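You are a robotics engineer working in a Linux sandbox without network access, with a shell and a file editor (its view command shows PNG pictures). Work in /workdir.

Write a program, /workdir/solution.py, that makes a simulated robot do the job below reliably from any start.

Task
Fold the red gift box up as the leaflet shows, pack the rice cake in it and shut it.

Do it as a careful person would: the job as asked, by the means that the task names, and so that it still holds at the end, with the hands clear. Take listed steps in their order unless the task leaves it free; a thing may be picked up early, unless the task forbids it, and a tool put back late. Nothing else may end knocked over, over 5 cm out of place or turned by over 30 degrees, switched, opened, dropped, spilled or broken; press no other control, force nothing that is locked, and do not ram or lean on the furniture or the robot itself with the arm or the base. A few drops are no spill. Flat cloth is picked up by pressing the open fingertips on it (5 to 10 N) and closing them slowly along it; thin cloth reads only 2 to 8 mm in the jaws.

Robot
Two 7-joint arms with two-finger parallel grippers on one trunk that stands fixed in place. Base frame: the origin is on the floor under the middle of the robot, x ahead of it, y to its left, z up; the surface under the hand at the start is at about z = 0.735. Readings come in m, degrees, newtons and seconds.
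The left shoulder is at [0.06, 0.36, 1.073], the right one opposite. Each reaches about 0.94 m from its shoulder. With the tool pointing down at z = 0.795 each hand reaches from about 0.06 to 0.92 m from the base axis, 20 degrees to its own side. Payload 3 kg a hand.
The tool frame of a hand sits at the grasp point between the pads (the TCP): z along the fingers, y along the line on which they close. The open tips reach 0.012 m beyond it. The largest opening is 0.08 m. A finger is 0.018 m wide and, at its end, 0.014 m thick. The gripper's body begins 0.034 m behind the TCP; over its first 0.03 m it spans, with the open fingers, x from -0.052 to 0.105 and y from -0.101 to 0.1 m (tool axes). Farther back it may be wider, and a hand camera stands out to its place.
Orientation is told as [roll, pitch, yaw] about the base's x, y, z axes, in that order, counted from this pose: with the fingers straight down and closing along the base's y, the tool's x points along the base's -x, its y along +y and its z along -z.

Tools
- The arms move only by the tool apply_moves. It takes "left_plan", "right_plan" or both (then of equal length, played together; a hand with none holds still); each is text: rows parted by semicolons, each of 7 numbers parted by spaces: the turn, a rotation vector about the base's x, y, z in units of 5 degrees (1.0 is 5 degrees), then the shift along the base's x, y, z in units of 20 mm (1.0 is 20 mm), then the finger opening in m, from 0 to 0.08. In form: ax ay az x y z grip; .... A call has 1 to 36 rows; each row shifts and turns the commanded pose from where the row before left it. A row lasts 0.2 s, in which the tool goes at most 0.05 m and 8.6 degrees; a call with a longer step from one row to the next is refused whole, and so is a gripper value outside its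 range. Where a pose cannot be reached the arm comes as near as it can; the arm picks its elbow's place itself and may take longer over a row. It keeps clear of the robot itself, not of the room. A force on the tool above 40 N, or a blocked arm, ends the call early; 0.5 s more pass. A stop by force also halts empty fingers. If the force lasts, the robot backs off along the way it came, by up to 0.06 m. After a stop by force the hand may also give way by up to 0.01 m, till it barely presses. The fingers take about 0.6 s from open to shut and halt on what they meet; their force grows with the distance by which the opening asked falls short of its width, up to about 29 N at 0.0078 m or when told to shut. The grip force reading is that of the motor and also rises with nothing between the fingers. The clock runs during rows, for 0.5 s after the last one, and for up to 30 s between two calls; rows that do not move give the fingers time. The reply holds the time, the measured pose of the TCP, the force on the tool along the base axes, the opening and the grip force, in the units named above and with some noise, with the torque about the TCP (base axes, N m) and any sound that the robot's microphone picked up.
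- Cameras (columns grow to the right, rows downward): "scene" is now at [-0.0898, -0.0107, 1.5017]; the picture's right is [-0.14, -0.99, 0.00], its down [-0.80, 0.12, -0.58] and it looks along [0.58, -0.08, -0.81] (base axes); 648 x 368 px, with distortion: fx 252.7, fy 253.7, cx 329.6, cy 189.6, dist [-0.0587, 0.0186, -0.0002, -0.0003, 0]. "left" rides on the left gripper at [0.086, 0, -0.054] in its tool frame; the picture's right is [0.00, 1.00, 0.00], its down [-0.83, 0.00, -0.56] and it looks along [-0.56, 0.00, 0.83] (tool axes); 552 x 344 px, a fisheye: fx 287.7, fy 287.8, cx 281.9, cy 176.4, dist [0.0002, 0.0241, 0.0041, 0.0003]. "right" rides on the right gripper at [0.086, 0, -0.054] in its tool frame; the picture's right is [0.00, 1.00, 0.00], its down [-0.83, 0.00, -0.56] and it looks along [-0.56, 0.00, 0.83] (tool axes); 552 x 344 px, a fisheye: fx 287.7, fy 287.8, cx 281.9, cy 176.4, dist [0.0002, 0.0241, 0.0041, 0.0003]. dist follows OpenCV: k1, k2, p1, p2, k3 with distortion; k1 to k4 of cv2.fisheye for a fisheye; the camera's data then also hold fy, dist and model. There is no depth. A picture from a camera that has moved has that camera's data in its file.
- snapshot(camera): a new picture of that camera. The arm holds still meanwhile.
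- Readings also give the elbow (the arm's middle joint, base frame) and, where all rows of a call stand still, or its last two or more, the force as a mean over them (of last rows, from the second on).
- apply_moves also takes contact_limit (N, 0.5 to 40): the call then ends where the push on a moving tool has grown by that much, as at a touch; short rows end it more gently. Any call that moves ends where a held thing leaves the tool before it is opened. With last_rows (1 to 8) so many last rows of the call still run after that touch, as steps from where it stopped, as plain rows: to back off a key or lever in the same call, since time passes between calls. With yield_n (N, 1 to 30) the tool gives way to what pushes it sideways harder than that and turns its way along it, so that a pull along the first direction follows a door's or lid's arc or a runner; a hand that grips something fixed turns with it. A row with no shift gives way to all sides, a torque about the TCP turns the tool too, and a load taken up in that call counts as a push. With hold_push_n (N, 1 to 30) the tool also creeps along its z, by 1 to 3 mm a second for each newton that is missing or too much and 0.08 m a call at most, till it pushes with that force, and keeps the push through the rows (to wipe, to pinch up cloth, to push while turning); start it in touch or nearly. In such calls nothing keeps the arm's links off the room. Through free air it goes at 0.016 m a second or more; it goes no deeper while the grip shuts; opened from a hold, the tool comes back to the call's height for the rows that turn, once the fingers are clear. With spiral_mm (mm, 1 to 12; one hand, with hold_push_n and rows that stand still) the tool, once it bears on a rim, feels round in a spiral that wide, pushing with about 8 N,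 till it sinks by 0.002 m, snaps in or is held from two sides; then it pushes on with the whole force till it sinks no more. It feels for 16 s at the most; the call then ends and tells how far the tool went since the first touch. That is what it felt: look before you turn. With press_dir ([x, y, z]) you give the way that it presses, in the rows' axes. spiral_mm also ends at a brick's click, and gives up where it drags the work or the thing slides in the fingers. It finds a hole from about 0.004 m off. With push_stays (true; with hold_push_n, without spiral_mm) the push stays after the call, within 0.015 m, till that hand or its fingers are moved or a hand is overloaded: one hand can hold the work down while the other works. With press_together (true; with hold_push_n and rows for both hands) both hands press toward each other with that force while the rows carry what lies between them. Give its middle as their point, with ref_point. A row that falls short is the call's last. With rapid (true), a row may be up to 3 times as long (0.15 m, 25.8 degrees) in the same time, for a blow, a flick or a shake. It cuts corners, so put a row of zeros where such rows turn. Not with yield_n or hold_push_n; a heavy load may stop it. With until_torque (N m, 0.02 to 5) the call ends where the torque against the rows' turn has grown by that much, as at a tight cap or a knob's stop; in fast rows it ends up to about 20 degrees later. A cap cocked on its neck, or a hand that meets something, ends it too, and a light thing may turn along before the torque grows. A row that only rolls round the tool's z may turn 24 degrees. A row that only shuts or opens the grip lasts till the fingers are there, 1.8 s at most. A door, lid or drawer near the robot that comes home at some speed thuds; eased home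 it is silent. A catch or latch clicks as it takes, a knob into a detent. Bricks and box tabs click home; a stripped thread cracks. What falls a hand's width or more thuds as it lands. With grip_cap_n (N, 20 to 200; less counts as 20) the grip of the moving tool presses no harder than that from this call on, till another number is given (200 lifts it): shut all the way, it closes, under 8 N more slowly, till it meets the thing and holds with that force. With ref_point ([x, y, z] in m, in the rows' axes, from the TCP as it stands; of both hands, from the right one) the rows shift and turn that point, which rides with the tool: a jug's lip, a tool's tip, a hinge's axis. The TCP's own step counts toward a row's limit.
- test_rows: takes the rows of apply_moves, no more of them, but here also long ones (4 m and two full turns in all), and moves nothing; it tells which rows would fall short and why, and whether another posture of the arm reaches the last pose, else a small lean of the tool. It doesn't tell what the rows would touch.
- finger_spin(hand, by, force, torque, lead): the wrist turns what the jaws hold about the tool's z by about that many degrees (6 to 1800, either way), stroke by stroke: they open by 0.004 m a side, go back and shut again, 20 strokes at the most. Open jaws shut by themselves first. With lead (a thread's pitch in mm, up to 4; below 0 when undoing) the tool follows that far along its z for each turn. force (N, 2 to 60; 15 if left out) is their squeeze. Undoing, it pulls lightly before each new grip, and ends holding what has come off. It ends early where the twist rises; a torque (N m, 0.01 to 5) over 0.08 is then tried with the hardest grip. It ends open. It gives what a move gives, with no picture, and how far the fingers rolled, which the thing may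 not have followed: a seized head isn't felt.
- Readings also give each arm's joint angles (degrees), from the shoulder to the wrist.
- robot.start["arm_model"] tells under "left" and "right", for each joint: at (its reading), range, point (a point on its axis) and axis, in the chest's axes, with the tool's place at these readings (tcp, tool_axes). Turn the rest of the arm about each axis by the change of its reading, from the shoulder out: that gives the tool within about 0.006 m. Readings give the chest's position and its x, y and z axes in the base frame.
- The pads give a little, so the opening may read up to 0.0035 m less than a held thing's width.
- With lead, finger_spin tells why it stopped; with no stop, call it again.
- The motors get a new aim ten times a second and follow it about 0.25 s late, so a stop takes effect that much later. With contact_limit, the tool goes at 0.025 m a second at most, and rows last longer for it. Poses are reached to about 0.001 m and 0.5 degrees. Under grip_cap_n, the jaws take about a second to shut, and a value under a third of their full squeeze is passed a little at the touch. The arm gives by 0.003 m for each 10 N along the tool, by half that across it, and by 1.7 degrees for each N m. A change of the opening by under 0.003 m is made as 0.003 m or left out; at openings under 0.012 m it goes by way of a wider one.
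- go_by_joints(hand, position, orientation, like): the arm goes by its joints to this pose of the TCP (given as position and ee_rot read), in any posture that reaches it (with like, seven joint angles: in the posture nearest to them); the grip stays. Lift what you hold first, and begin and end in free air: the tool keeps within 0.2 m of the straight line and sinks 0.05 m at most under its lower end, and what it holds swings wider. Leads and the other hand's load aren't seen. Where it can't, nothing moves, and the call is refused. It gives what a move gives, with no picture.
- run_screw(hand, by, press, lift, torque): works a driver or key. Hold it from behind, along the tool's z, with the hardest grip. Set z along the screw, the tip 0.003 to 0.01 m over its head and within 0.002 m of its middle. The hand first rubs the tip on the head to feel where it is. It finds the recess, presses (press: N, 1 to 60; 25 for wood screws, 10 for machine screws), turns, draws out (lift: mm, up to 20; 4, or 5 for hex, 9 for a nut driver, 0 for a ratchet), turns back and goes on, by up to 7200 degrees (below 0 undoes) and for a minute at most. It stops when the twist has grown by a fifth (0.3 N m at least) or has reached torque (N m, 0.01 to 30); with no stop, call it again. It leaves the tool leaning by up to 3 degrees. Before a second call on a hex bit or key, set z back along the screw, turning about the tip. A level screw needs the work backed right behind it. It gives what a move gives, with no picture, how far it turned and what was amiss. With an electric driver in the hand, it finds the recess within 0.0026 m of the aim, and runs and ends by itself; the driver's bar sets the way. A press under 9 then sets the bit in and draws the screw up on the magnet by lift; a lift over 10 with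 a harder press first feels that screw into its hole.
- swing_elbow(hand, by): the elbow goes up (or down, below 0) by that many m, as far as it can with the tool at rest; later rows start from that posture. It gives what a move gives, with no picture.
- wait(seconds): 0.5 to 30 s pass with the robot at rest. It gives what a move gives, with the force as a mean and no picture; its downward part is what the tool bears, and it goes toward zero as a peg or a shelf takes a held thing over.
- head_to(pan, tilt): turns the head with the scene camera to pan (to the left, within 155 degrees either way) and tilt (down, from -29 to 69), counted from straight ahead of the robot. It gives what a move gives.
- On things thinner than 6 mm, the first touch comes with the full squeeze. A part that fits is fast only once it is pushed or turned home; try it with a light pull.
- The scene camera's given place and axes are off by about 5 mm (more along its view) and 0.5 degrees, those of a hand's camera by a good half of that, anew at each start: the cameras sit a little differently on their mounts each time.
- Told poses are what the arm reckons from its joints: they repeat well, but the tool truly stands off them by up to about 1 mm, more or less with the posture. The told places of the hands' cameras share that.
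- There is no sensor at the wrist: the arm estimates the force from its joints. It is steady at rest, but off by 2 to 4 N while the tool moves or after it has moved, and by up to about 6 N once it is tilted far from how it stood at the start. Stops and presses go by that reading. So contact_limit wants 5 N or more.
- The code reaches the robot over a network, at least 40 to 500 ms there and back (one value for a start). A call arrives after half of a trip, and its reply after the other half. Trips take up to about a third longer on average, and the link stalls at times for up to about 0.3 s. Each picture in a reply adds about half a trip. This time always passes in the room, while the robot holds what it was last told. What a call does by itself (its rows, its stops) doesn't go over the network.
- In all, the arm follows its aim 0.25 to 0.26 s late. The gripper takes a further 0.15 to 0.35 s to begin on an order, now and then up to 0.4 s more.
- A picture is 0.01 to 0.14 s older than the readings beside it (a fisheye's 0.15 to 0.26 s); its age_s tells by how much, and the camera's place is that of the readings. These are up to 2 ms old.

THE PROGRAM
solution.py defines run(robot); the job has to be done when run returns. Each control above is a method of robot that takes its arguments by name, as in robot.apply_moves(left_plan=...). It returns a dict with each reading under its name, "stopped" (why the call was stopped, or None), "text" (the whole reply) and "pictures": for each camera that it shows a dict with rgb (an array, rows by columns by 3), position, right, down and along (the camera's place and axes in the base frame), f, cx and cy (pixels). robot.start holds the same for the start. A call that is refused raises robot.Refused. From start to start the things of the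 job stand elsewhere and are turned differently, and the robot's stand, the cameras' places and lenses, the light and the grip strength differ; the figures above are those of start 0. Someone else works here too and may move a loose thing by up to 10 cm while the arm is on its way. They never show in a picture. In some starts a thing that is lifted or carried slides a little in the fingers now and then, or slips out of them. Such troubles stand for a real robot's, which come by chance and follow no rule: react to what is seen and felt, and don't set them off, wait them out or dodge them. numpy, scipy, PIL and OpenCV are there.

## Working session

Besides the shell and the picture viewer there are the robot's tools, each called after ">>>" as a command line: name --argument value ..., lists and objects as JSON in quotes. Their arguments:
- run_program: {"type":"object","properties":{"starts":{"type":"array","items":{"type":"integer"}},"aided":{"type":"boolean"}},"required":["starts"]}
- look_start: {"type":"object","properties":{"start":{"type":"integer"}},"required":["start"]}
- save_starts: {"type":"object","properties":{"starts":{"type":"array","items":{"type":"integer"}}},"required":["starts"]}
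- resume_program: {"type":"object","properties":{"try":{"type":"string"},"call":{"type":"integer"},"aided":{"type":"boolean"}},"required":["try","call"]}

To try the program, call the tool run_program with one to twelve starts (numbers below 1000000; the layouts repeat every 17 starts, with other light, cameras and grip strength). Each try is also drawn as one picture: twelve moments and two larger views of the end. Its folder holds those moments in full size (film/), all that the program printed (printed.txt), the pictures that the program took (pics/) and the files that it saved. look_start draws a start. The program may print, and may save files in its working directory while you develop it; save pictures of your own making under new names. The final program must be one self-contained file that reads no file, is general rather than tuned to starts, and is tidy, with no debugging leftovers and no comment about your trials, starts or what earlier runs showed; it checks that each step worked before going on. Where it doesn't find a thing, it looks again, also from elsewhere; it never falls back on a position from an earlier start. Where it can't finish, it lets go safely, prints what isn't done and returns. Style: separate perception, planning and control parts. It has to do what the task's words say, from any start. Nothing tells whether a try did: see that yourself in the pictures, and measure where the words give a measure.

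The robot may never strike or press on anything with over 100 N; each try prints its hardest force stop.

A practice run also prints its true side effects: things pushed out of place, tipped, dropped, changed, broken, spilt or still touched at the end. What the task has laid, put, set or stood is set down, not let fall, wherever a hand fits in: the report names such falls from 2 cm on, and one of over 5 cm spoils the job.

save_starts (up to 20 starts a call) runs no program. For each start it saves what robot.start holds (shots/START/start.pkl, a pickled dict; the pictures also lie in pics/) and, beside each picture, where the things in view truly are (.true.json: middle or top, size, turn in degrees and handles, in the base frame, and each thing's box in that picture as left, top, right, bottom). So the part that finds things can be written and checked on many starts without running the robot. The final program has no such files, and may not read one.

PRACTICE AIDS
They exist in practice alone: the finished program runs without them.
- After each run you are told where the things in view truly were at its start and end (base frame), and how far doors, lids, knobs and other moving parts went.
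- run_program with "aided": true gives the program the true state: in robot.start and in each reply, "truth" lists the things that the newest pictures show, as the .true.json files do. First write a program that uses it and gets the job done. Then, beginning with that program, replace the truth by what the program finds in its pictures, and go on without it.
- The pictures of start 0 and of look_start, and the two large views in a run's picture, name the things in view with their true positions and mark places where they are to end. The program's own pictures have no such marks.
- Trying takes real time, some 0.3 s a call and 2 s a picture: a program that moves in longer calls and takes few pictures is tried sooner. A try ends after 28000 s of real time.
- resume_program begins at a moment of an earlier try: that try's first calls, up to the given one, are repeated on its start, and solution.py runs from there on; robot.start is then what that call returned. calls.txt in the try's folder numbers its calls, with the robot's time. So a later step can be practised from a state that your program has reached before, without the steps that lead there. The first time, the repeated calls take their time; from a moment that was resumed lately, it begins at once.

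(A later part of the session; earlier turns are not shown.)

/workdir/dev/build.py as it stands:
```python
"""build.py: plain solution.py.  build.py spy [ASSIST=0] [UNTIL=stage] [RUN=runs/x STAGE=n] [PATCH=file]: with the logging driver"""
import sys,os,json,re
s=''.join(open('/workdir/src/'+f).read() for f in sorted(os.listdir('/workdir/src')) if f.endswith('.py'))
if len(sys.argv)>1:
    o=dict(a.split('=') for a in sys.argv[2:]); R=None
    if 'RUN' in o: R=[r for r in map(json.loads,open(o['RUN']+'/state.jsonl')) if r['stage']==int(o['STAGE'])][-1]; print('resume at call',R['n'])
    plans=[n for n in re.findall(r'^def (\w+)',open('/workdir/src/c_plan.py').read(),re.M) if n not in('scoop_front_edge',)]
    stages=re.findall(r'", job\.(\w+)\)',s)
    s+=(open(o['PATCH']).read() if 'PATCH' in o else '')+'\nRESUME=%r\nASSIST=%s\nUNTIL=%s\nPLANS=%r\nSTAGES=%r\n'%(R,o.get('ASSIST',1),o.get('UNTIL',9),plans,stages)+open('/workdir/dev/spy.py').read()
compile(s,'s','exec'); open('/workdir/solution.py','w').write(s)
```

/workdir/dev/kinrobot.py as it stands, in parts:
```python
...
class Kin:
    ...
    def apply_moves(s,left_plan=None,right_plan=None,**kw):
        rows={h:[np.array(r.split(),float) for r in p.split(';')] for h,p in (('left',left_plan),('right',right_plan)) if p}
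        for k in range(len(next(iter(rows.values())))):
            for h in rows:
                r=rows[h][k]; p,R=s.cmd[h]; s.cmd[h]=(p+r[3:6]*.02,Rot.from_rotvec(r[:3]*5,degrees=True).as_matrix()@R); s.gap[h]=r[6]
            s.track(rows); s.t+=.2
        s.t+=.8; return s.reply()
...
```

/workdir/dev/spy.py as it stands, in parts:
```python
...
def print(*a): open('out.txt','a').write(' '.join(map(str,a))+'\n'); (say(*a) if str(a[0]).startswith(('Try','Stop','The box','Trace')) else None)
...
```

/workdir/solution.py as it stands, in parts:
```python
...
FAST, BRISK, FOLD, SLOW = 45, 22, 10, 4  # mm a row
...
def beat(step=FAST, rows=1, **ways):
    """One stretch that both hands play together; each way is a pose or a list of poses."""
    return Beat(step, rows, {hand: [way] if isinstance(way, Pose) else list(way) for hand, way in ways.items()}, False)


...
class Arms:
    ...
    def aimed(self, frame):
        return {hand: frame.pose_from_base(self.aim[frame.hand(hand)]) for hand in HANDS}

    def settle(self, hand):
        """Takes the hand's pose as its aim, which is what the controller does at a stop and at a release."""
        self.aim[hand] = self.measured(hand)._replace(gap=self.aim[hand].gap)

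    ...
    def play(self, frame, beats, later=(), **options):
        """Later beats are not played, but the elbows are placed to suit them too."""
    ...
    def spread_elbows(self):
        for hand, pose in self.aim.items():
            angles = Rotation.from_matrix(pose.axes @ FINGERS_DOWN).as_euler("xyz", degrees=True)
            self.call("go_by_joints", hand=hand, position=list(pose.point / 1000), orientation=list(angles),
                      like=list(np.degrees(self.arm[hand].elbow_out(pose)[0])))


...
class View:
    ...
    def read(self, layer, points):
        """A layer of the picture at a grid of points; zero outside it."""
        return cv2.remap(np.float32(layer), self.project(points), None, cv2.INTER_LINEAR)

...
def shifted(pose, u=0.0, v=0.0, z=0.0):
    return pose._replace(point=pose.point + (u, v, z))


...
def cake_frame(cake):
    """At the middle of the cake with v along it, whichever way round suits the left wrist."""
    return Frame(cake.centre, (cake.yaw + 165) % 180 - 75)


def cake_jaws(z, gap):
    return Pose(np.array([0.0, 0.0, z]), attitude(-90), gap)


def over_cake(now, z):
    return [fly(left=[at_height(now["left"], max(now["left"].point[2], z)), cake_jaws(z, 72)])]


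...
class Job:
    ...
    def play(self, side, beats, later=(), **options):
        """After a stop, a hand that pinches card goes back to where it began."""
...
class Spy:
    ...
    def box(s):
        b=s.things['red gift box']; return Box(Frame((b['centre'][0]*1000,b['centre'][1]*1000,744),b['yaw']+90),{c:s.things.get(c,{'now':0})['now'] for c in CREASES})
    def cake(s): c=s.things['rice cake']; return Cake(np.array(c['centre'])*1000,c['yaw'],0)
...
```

```bash
cd /workdir && sed -n '4,18p' runs/030_start0/out.txt | sed 's/d\[.*| l/l/; s/{.name.*size.: //' | cut -c1-210; grep -B1 "  gap" runs/031_start0/out.txt | sed 's/d\[.*| l/l/' | cut -c1-200 | head -16; for s in runs/032_start* runs/035_start*; do grep -h "take_cake" $s/out.txt | sed 's/d\[.*| l/l/' | cut -c1-160; done; python3 - <<'E'
import json,glob
# all gap orders in run 036 that ended with "held thing left"
for f in sorted(glob.glob('/workdir/runs/036_*/log.jsonl')):
    prev=None
    for r in map(json.loads,open(f)):
        if r['call']!='apply_moves': continue
        if 'held' in (r.get('stopped') or ''):
            h='left' if 'left hand' in r['stopped'] else 'right'; rows=r['args'][h+'_plan'].split(';')
            print(f.split('/')[-2][4:],r['n'],r['stopped'][11:30],'was %.1f/%.0f'%(prev[h+'_finger_gap']*1000,prev[h+'_grip_force']),'asks',sorted({round(float(x.split()[6])*1000,1) for x in rows}),'now %.1f/%.0f'%(r[h+'_finger_gap']*1000,r[h+'_grip_force']))
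        prev=r
E
```

```text
4 go.1 t=6 l[-0. -0.  1.] g55 r[-0.  1. -1.] g80 
   gap 55.10 grip 0.10 [-0.3, -0.3, 1.2] [0.142, 0.046, 0.041], 'yaw': -3.0, 'tilt': 0, 'foot_top_z': [0.744, 0.785]}
5 go.1 t=8 l[-0. -1.  1.] g49 r[-0.  1. -1.] g80 
   gap 48.90 grip 0.00 [-0.3, -0.6, 1.0] [0.142, 0.046, 0.041], 'yaw': -3.0, 'tilt': 0, 'foot_top_z': [0.744, 0.785]}
6 go.1 t=10 l[-0.  0.  1.] g46 r[-0.  1. -1.] g80 
   gap 46.00 grip 0.70 [-0.2, 0.5, 1.3] [0.142, 0.046, 0.041], 'yaw': -3.0, 'tilt': 0, 'foot_top_z': [0.744, 0.785]}
7 go.1 t=11 l[-1.  0.  2.] g41 r[-0.  1. -1.] g80  TROUBLE stopped in row 4 (left hand): the held thing left the tool; the commanded pose is now the measured one
   gap 40.60 grip 3.10 [-0.5, 0.3, 1.6] [0.142, 0.046, 0.041], 'yaw': -3.0, 'tilt': 0, 'foot_top_z': [0.744, 0.785]}
8 go.1 t=13 l[-1.  1.  3.] g34 r[-1.  1. -1.] g80  TROUBLE stopped in row 4 (left hand): the held thing left the tool; the commanded pose is now the measured one
   gap 34.30 grip 11.60 [-0.5, 0.7, 3.0] [0.142, 0.046, 0.041], 'yaw': -3.0, 'tilt': 3, 'foot_top_z': [0.743, 0.787]}
10 go.1 t=14 l[-0. -1. -1.] g40 r[-1.  1. -1.] g80  TROUBLE stopped in row 2 (left hand): the held thing left the tool; the commanded pose is now the measured one
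   gap 40.00 grip 1.80 [-0.3, -0.8, -0.8] [0.142, 0.046, 0.041], 'yaw': -3.0, 'tilt': 7, 'foot_top_z': [0.742, 0.796]}
12 go.2 t=17 l[-0.  0.  1.] g39 r[-0.  1. -1.] g80 
   gap 39.30 grip 0.00 [-0.2, 0.3, 1.5] [0.142, 0.046, 0.041], 'yaw': -3.0, 'tilt': 0, 'foot_top_z': [0.744, 0.785]}
13 go.2 t=20 l[-1.  0.  1.] g70 r[ 0. -0. -0.] g80 
2 go.0 t=5 l[ 0. -1.  2.] g60 r[ 1.  1. -1.] g80 
   gap 60.10 grip 0.00 [0.1, -1.2, 1.9] [0.488, 0.082, 0.765] 0 [0.142, 0.046, 0.041]
3 go.0 t=6 l[-1. -1.  2.] g39 r[ 1.  1. -1.] g80 
   gap 39.30 grip 3.40 [-0.8, -0.8, 2.4] [0.488, 0.082, 0.765] 0 [0.142, 0.046, 0.041]
4 go.0 t=8 l[-1. -1.  2.] g39 r[ 1.  1. -1.] g80 
   gap 39.30 grip 3.50 [-1.1, -0.8, 2.3] [0.488, 0.082, 0.765] 0 [0.142, 0.046, 0.041]
5 go.1 t=11 l[-0. -0. -1.] g39 r[ 1.  1. -1.] g80 
   gap 39.00 grip 3.00 [-0.1, -0.3, -0.8] [0.486, 0.082, 0.799] 36 [0.142, 0.046, 0.041]
6 go.2 t=13 l[-1. -1. -0.] g38 r[ 1. -1.  0.] g80  TROUBLE stopped in row 8 (left hand): the held thing left the tool; the commanded pose is now the measured one
   gap 38.00 grip 0.00 [-1.4, -0.9, -0.1] [0.473, 0.138, 0.758] 143 [0.142, 0.046, 0.041]
7 go.1 t=15 l[-0. -1.  1.] g60 r[ 0. -1. -0.] g80 
   gap 60.10 grip 0.00 [-0.2, -1.3, 1.0] [0.474, 0.154, 0.755] 175 [0.142, 0.046, 0.041]
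8 go.1 t=17 l[-0. -1.  1.] g22 r[ 0. -1. -0.] g80 
   gap 22.10 grip 0.10 [-0.2, -1.3, 1.1] [0.474, 0.153, 0.755] 178 [0.142, 0.046, 0.041]
9 go.1 t=20 l[-1.  0.  1.] g70 r[1. 0. 0.] g80 
   gap 70.20 grip 0.00 [-1.3, 0.3, 0.9] [0.474, 0.154, 0.755] 178 [0.142, 0.046, 0.041]
87 take_cake.5 t=188 l[ 1. -0. -4.] g35 r[-1. -2.  4.] g3 
119 take_cake.5 t=240 l[-1.  1. -2.] g36 r[2. 1. 1.] g40 
112 take_cake.5 t=260 l[ 1.  2. -3.] g36 r[ 1. -1.  0.] g40 
111 take_cake.5 t=219 l[ 0. -0. -4.] g36 r[ 2.  2. -3.] g40 
114 take_cake.5 t=217 l[ 0. -0.  1.] g34 r[-3. -1. -1.] g40 
start10 211 row 12 (left hand): was 56.2/1 asks [31.0, 44.0, 56.0] now 31.1/0
start10 219 row 33 (left hand): was 39.8/0 asks [31.0, 44.0, 56.0] now 31.3/3
start11 207 row 13 (left hand): was 55.8/1 asks [31.0, 44.0, 56.0] now 31.2/0
start12 199 row 12 (left hand): was 55.9/1 asks [31.0, 44.0, 56.0] now 31.2/1
start12 207 row 35 (left hand): was 39.9/0 asks [31.0, 44.0, 56.0] now 31.2/0
start13 110 row 4 (left hand):  was 9.3/25 asks [7.0, 15.0] now 9.5/11
start13 208 row 12 (left hand): was 55.8/1 asks [31.0, 44.0, 56.0] now 31.0/0
start14 142 row 3 (left hand):  was 72.0/0 asks [34.2] now 28.9/17
start14 158 row 2 (left hand):  was 71.6/0 asks [34.2] now 28.3/15
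start14 174 row 3 (left hand):  was 71.6/0 asks [34.2] now 33.8/2
start2 194 row 13 (left hand): was 55.6/0 asks [31.0, 44.0, 56.0] now 30.9/0
start4 194 row 13 (left hand): was 55.6/1 asks [31.0, 44.0, 56.0] now 31.1/0
start6 200 row 12 (left hand): was 55.6/1 asks [31.0, 44.0, 56.0] now 31.2/0
start9 196 row 13 (left hand): was 55.8/1 asks [31.0, 44.0, 56.0] now 30.2/1grep: runs/032_start16/out.txt: No such file or directory
```

```bash
cd /workdir && cat > dev/lt.py <<'E'
import json,sys,re
for run in sys.argv[1:]:
    L={r['n']:r for r in map(json.loads,open(run+'/log.jsonl'))}; out=''
    for l in open(run+'/out.txt'):
        w=l.split()
        if len(w)>1 and re.match('squeeze_side|press_side|seat_side',w[1]):
            r=L[int(w[0])]; h='left' if w[1][-1]=='~' else 'right'; ask=float(r['args'][h+'_plan'].split(';')[-1].split()[6])*1000
            out+='\n  '+h[0].upper() if 'seat' in w[1] else ' %s%.1f>%.1f/%.0f%s%s%s'%(w[1][0],ask,r[h+'_finger_gap']*1000,r[h+'_grip_force'],'(%.0f)'%r[h+'_force'][2] if w[1][0]=='p' else '','*'*('click' in l),'!'*('STOP' in l))
    if out: print(run.split('/')[-1],out)
E
python3 dev/lt.py runs/036_start*
```

```text
036_start10 
  R s7.0>9.4/11 p7.0>9.5/12(22)* s0.0>9.5/20
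  L s7.0>9.4/7 p7.0>9.5/7(13)* s0.0>9.5/20
036_start11 
  R s7.0>9.2/11 p7.0>9.6/11(19)* s0.0>9.4/34
  L s7.0>9.2/10 p7.0>9.6/11(20)* s0.0>9.4/35
036_start12 
  R s7.0>7.2/0
  R s7.0>9.1/11 p7.0>9.5/11(20)* s0.0>9.5/40
  L s7.0>9.1/13 p7.0>9.5/13(18)* s0.0>9.5/40
036_start13 
  R s7.0>9.3/9 p7.0>9.5/10(21)* s0.0>9.5/38
  L s7.0>9.3/25 p7.0>9.3/25(24) s0.0>9.5/39
036_start14 
  R s7.0>9.3/18 p7.0>9.5/19(24)* s0.0>9.3/38
  L s7.0>12.7/12 p7.0>9.5/16(20)* s0.0>9.3/38
036_start2 
  R s7.0>9.1/27 p7.0>9.6/17(21)* s0.0>9.4/41
  L s7.0>9.4/15 p7.0>9.6/15(19)* s0.0>9.4/41
036_start4 
  R s7.0>9.2/28 p7.0>9.5/13(20)* s0.0>9.5/43
  L s7.0>9.2/19 p7.0>9.5/21(23)* s0.0>9.5/43
036_start6 
  R s7.0>9.6/8 p7.0>9.6/9(20)* s0.0>9.6/31
  L s7.0>9.4/14 p7.0>9.6/14(18)* s0.0>9.4/31
036_start9 
  R s7.0>9.2/14 p7.0>9.5/14(20)* s0.0>9.5/29
  L s7.0>9.2/18 p7.0>9.5/11(14)* s0.0>9.5/29
```

```bash
cd /workdir && cat > dev/x1.py <<'E'

def run(robot):
    job=Job(robot); a=job.arms; a.spread_elbows(); c=SPY.cake(); f0=cake_frame(c); job.box=SPY.box()
    a.play(f0,over_cake(a.aimed(f0),70)); a.play(f0,[beat(BRISK,left=cake_jaws(6,72))]); out=[]
    def rd(r,tag): out.append('%s>%.1f/%.1f%s'%(tag,r['left_finger_gap']*1000,r['left_grip_force'],'!' if r['stopped'] else ''))
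    def go(gaps,dz=0,**k): rd(robot.apply_moves(left_plan=';'.join('0 0 0 0 0 %g %g'%(dz*(-1)**i,g/1000) for i,g in enumerate(gaps)),**k),','.join('%g'%g for g in gaps))
    def wait(s): rd(robot.wait(seconds=s),'w')
    def t0(): go([34.2]*4); wait(0.5); go([34.2])
    def t1(): go([34.2]); wait(0.5); wait(1); go([34.2])
    def t2(): go([48]); go([34.2,34.2],0.02); wait(0.5); go([34.2])
    def t3(): go([48]); go([44.5,41,37.6,34.2],0.02); wait(0.5); go([34.2])
    def t4(): go([48]); go([37.5]); wait(0.5); go([34.2]); wait(0.5)
    def t5(): go([34.2]*4,grip_cap_n=20); wait(0.5); go([34.2],grip_cap_n=200)
    for v,t in zip((-50,-30,-10,10,30,50),(t0,t1,t2,t3,t4,t5)):
        a.settle('left'); a.play(f0,[beat(BRISK,left=shifted(cake_jaws(6,72),v=v))]); out.clear(); t(); go([72]); print('X',t.__name__,' '.join(out[:-1]))
E
python3 dev/build.py spy PATCH=dev/x1.py && sed -i "s/^STAGES=.*/STAGES=[]/" solution.py && python3 -c "compile(open('solution.py').read(),'s','exec')"
```

```text
(no output)
```

>>> run_program --starts '[14,0,4]' --aided true

```text
start 14: the program ran to its end; ended at 58 s after 39 calls; force stops 0; side effects: gift roll broken; picture: runs/037_start14/film.png
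truly, at the start (base frame, m): red gift box middle [0.383, -0.075, 0.745], turned -89.0 degrees; rice cake middle [0.549, 0.181, 0.765], turned -161.0 degrees; red gift box inside top [0.387, -0.075, 0.747], turned -89.0 degrees; red gift box right lid wing middle [0.534, -0.181, 0.745], turned to 0.0 degrees (shut 90.0, open 0.0); red gift box right back ear middle [0.458, -0.189, 0.745], turned to 0.0 degrees (shut 90.0, open 0.0); red gift box right inner wall middle [0.385, -0.267, 0.745], turned to -0.0 degrees (shut 90.0, open 0.0); red gift box right wall top middle [0.384, -0.235, 0.745], turned to -0.0 degrees (shut 90.0, open 0.0); red gift box right outer wall middle [0.384, -0.203, 0.745], turned to 0.0 degrees (shut 90.0, open 0.0); gift box leaflet middle [0.746, -0.071, 0.877], turned -89.0 degrees; red gift box lid middle [0.533, -0.073, 0.745], turned to -0.0 degrees (shut 90.0, open 0.0); red gift box tuck flap middle [0.604, -0.072, 0.745], turned to -0.0 degrees (shut 90.0, open 0.0); gift box work board middle [0.568, -0.073, 0.739], turned -89.0 degrees; red gift box left lid wing middle [0.532, 0.035, 0.745], turned to 0.0 degrees (shut 90.0, open 0.0); red gift box left back ear middle [0.456, 0.041, 0.745], turned to 0.0 degrees (shut 90.0, open 0.0); red gift box left inner wall middle [0.381, 0.118, 0.745], turned to -0.0 degrees (shut 90.0, open 0.0); red gift box back wall middle [0.459, -0.074, 0.745], turned to -0.0 degrees (shut 90.0, open 0.0)
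truly, at the end (base frame, m): red gift box middle [0.383, -0.075, 0.745], turned -89.0 degrees; rice cake middle [0.549, 0.181, 0.765], turned -161.0 degrees; red gift box inside top [0.387, -0.075, 0.747], turned -89.0 degrees; red gift box left lid wing middle [0.532, 0.035, 0.745], turned to 0.0 degrees (shut 90.0, open 0.0); red gift box left back ear middle [0.456, 0.041, 0.745], turned to 0.0 degrees (shut 90.0, open 0.0); red gift box left inner wall middle [0.381, 0.118, 0.745], turned to -0.0 degrees (shut 90.0, open 0.0); red gift box left wall top middle [0.381, 0.086, 0.745], turned to -0.0 degrees (shut 90.0, open 0.0); red gift box left outer wall middle [0.381, 0.053, 0.745], turned to 0.0 degrees (shut 90.0, open 0.0); red gift box tuck flap middle [0.604, -0.072, 0.745], turned to -0.0 degrees (shut 90.0, open 0.0); gift box work board middle [0.568, -0.073, 0.739], turned -89.0 degrees; red gift box lid middle [0.533, -0.073, 0.745], turned to -0.0 degrees (shut 90.0, open 0.0); red gift box right lid wing middle [0.534, -0.181, 0.745], turned to 0.0 degrees (shut 90.0, open 0.0); red gift box right back ear middle [0.458, -0.189, 0.745], turned to 0.0 degrees (shut 90.0, open 0.0); red gift box back wall middle [0.459, -0.074, 0.745], turned to -0.0 degrees (shut 90.0, open 0.0); gift box leaflet middle [0.746, -0.071, 0.877], turned -89.0 degrees; red gift box right inner wall middle [0.385, -0.267, 0.745], turned to 0.0 degrees (shut 90.0, open 0.0)
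truly, parts that move: red gift box right lid wing turns from 90 (shut) to 0 (open) degrees: 0 at the start, 0 to 0 on the way, 0 at the end; red gift box right back ear turns from 90 (shut) to 0 (open) degrees: 0 at the start, 0 to 0 on the way, 0 at the end; red gift box right inner wall turns from 90 (shut) to 0 (open) degrees: -0 at the start, -0 to -0 on the way, 0 at the end; red gift box right wall top turns from 90 (shut) to 0 (open) degrees: -0 at the start, -0 to -0 on the way, -0 at the end; red gift box right outer wall turns from 90 (shut) to 0 (open) degrees: 0 at the start, 0 to 0 on the way, 0 at the end; red gift box lid turns from 90 (shut) to 0 (open) degrees: -0 at the start, -0 to -0 on the way, -0 at the end; red gift box tuck flap turns from 90 (shut) to 0 (open) degrees: -0 at the start, -0 to -0 on the way, -0 at the end; red gift box left lid wing turns from 90 (shut) to 0 (open) degrees: 0 at the start, 0 to 0 on the way, 0 at the end

start 0: the program ran to its end; ended at 58 s after 39 calls; force stops 0; side effects: none; picture: runs/037_start0/film.png
truly, at the start (base frame, m): red gift box middle [0.386, -0.192, 0.745], turned -89.0 degrees; rice cake middle [0.488, 0.082, 0.765], turned -3.0 degrees; red gift box inside top [0.39, -0.192, 0.747], turned -89.0 degrees; red gift box right inner wall middle [0.389, -0.384, 0.745], turned to -0.0 degrees (shut 90.0, open 0.0); red gift box right wall top middle [0.389, -0.352, 0.745], turned to -0.0 degrees (shut 90.0, open 0.0); red gift box right back ear middle [0.462, -0.305, 0.745], turned to 0.0 degrees (shut 90.0, open 0.0); red gift box right outer wall middle [0.388, -0.32, 0.745], turned to 0.0 degrees (shut 90.0, open 0.0); red gift box right lid wing middle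 [0.538, -0.297, 0.745], turned to 0.0 degrees (shut 90.0, open 0.0); red gift box right front ear middle [0.314, -0.308, 0.745], turned to -0.0 degrees (shut 90.0, open 0.0); red gift box back wall middle [0.462, -0.19, 0.745], turned to -0.0 degrees (shut 90.0, open 0.0); gift box leaflet middle [0.749, -0.185, 0.877], turned -89.0 degrees; red gift box lid middle [0.536, -0.189, 0.745], turned to -0.0 degrees (shut 90.0, open 0.0); red gift box left lid wing middle [0.534, -0.08, 0.745], turned to 0.0 degrees (shut 90.0, open 0.0); gift box work board middle [0.571, -0.188, 0.739], turned -89.0 degrees; red gift box tuck flap middle [0.607, -0.187, 0.745], turned to -0.0 degrees (shut 90.0, open 0.0); red gift box front wall middle [0.31, -0.193, 0.745], turned to 0.0 degrees (shut 90.0, open 0.0)
truly, at the end (base frame, m): red gift box middle [0.386, -0.192, 0.745], turned -89.0 degrees; rice cake middle [0.488, 0.081, 0.765], turned -3.0 degrees; red gift box inside top [0.39, -0.192, 0.747], turned -89.0 degrees; red gift box left inner wall middle [0.382, 0.001, 0.745], turned to 0.0 degrees (shut 90.0, open 0.0); red gift box left wall top middle [0.383, -0.031, 0.745], turned to -0.0 degrees (shut 90.0, open 0.0); red gift box left outer wall middle [0.383, -0.064, 0.745], turned to 0.0 degrees (shut 90.0, open 0.0); red gift box left back ear middle [0.458, -0.075, 0.745], turned to 0.0 degrees (shut 90.0, open 0.0); red gift box left lid wing middle [0.534, -0.08, 0.745], turned to 0.0 degrees (shut 90.0, open 0.0); red gift box left front ear middle [0.309, -0.078, 0.745], turned to -0.0 degrees (shut 90.0, open 0.0); red gift box back wall middle [0.462, -0.19, 0.745], turned to -0.0 degrees (shut 90.0, open 0.0); red gift box right inner wall middle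 [0.389, -0.384, 0.745], turned to 0.0 degrees (shut 90.0, open 0.0); red gift box right wall top middle [0.389, -0.352, 0.745], turned to -0.0 degrees (shut 90.0, open 0.0); red gift box lid middle [0.536, -0.189, 0.745], turned to -0.0 degrees (shut 90.0, open 0.0); red gift box right back ear middle [0.462, -0.305, 0.745], turned to 0.0 degrees (shut 90.0, open 0.0); red gift box right outer wall middle [0.388, -0.32, 0.745], turned to 0.0 degrees (shut 90.0, open 0.0); gift box work board middle [0.571, -0.188, 0.739], turned -89.0 degrees
truly, parts that move: red gift box right inner wall turns from 90 (shut) to 0 (open) degrees: -0 at the start, -0 to -0 on the way, 0 at the end; red gift box right wall top turns from 90 (shut) to 0 (open) degrees: -0 at the start, -0 to -0 on the way, -0 at the end; red gift box right back ear turns from 90 (shut) to 0 (open) degrees: 0 at the start, 0 to 0 on the way, 0 at the end; red gift box right outer wall turns from 90 (shut) to 0 (open) degrees: 0 at the start, 0 to 0 on the way, 0 at the end; red gift box right lid wing turns from 90 (shut) to 0 (open) degrees: 0 at the start, 0 to 0 on the way, 0 at the end; red gift box right front ear turns from 90 (shut) to 0 (open) degrees: -0 at the start, -0 to -0 on the way, -0 at the end; red gift box back wall turns from 90 (shut) to 0 (open) degrees: -0 at the start, -0 to -0 on the way, -0 at the end; red gift box lid turns from 90 (shut) to 0 (open) degrees: -0 at the start, -0 to -0 on the way, -0 at the end

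start 4: the program ran to its end; ended at 58 s after 39 calls; force stops 0; side effects: gift roll broken; picture: runs/037_start4/film.png
truly, at the start (base frame, m): red gift box middle [0.376, -0.14, 0.745], turned -86.0 degrees; rice cake middle [0.486, 0.136, 0.765], turned -11.0 degrees; red gift box inside top [0.38, -0.14, 0.747], turned -86.0 degrees; red gift box right inner wall middle [0.387, -0.333, 0.745], turned to -0.0 degrees (shut 90.0, open 0.0); red gift box right back ear middle [0.457, -0.25, 0.745], turned to 0.0 degrees (shut 90.0, open 0.0); red gift box right lid wing middle [0.532, -0.239, 0.745], turned to 0.0 degrees (shut 90.0, open 0.0); red gift box right wall top middle [0.385, -0.301, 0.745], turned to -0.0 degrees (shut 90.0, open 0.0); red gift box right outer wall middle [0.383, -0.268, 0.745], turned to 0.0 degrees (shut 90.0, open 0.0); gift box leaflet middle [0.739, -0.118, 0.877], turned -86.0 degrees; red gift box left lid wing middle [0.519, -0.023, 0.745], turned to 0.0 degrees (shut 90.0, open 0.0); red gift box right front ear middle [0.308, -0.26, 0.745], turned to -0.0 degrees (shut 90.0, open 0.0); red gift box lid middle [0.526, -0.131, 0.745], turned to -0.0 degrees (shut 90.0, open 0.0); red gift box back wall middle [0.452, -0.136, 0.745], turned to -0.0 degrees (shut 90.0, open 0.0); gift box work board middle [0.56, -0.129, 0.739], turned -86.0 degrees; red gift box tuck flap middle [0.596, -0.127, 0.745], turned to -0.0 degrees (shut 90.0, open 0.0); red gift box left back ear middle [0.443, -0.021, 0.745], turned to 0.0 degrees (shut 90.0, open 0.0)
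truly, at the end (base frame, m): red gift box middle [0.376, -0.14, 0.745], turned -86.0 degrees; rice cake middle [0.486, 0.137, 0.765], turned -11.0 degrees; red gift box inside top [0.38, -0.14, 0.747], turned -86.0 degrees; red gift box left inner wall middle [0.364, 0.052, 0.745], turned to -0.0 degrees (shut 90.0, open 0.0); red gift box left wall top middle [0.366, 0.02, 0.745], turned to -0.0 degrees (shut 90.0, open 0.0); red gift box left back ear middle [0.443, -0.021, 0.745], turned to 0.0 degrees (shut 90.0, open 0.0); red gift box left outer wall middle [0.368, -0.012, 0.745], turned to 0.0 degrees (shut 90.0, open 0.0); red gift box left lid wing middle [0.519, -0.023, 0.745], turned to 0.0 degrees (shut 90.0, open 0.0); red gift box left front ear middle [0.294, -0.03, 0.745], turned to -0.0 degrees (shut 90.0, open 0.0); red gift box back wall middle [0.452, -0.136, 0.745], turned to -0.0 degrees (shut 90.0, open 0.0); red gift box lid middle [0.526, -0.131, 0.745], turned to -0.0 degrees (shut 90.0, open 0.0); gift box work board middle [0.56, -0.129, 0.739], turned -86.0 degrees; red gift box tuck flap middle [0.596, -0.127, 0.745], turned to -0.0 degrees (shut 90.0, open 0.0); red gift box front wall middle [0.3, -0.145, 0.745], turned to 0.0 degrees (shut 90.0, open 0.0); red gift box right inner wall middle [0.387, -0.333, 0.745], turned to 0.0 degrees (shut 90.0, open 0.0); red gift box right back ear middle [0.457, -0.25, 0.745], turned to 0.0 degrees (shut 90.0, open 0.0)
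truly, parts that move: red gift box right inner wall turns from 90 (shut) to 0 (open) degrees: -0 at the start, -0 to -0 on the way, 0 at the end; red gift box right back ear turns from 90 (shut) to 0 (open) degrees: 0 at the start, 0 to 0 on the way, 0 at the end; red gift box right lid wing turns from 90 (shut) to 0 (open) degrees: 0 at the start, 0 to 0 on the way, 0 at the end; red gift box right wall top turns from 90 (shut) to 0 (open) degrees: -0 at the start, -0 to -0 on the way, -0 at the end; red gift box right outer wall turns from 90 (shut) to 0 (open) degrees: 0 at the start, 0 to 0 on the way, 0 at the end; red gift box left lid wing turns from 90 (shut) to 0 (open) degrees: 0 at the start, 0 to 0 on the way, 0 at the end; red gift box right front ear turns from 90 (shut) to 0 (open) degrees: -0 at the start, -0 to -0 on the way, -0 at the end; red gift box lid turns from 90 (shut) to 0 (open) degrees: -0 at the start, -0 to -0 on the way, -0 at the end
```

```bash
cd /workdir; grep -h "^X\|Trace\|Error" runs/037_start{14,0,4}/out.txt
```

```text
X t0 34.2,34.2,34.2,34.2>34.6/0.4! w>34.6/2.6 34.2>34.6/2.8
X t1 34.2>31.9/5.1! w>34.8/7.5 w>30.8/22.2 34.2>34.8/2.7
X t2 48>47.7/0.0 34.2,34.2>32.7/3.6! w>32.5/3.2 34.2>32.5/3.4
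X t3 48>47.5/0.0 44.5,41,37.6,34.2>32.5/4.3! w>32.5/3.3 34.2>32.5/3.8
X t4 48>47.5/0.0 37.5>36.3/2.4 w>35.9/1.5 34.2>33.6/2.6! w>33.8/2.8
X t5 34.2,34.2,34.2,34.2>34.0/2.3! w>34.0/2.4 34.2>34.0/2.6
X t0 34.2,34.2,34.2,34.2>36.1/6.4 w>36.1/6.2 34.2>36.1/6.3
X t1 34.2>36.4/6.6 w>36.4/6.5 w>36.4/6.3 34.2>36.4/6.4
X t2 48>47.6/0.1 34.2,34.2>36.4/7.4 w>36.4/7.4 34.2>36.4/7.6
X t3 48>48.4/0.0 44.5,41,37.6,34.2>36.4/7.2 w>36.4/6.9 34.2>36.4/7.6
X t4 48>48.4/0.0 37.5>38.7/4.2 w>38.7/3.6 34.2>36.4/7.3 w>36.4/8.0
X t5 34.2,34.2,34.2,34.2>36.4/7.1 w>36.4/7.8 34.2>36.4/7.9
X t0 34.2,34.2,34.2,34.2>35.6/6.6 w>35.6/6.8 34.2>35.6/7.1
X t1 34.2>36.2/6.1 w>36.2/6.8 w>36.2/6.9 34.2>36.2/6.7
X t2 48>48.3/0.0 34.2,34.2>35.9/8.0 w>35.9/7.5 34.2>35.9/7.9
X t3 48>48.1/0.0 44.5,41,37.6,34.2>35.1/16.5 w>35.4/5.4 34.2>35.4/5.1
X t4 48>48.3/0.0 37.5>38.1/2.6 w>38.1/3.3 34.2>34.6/7.5 w>34.6/7.1
X t5 34.2,34.2,34.2,34.2>33.8/0.4! w>35.1/5.6 34.2>35.1/5.3
```

```bash
cd /workdir; ls; wc -l src/*.py
```

```text
dev
pics
runs
shots
solution.py
src
start0
  352 src/a_control.py
  426 src/b_perception.py
  509 src/c_plan.py
  447 src/d_job.py
 1734 total
```

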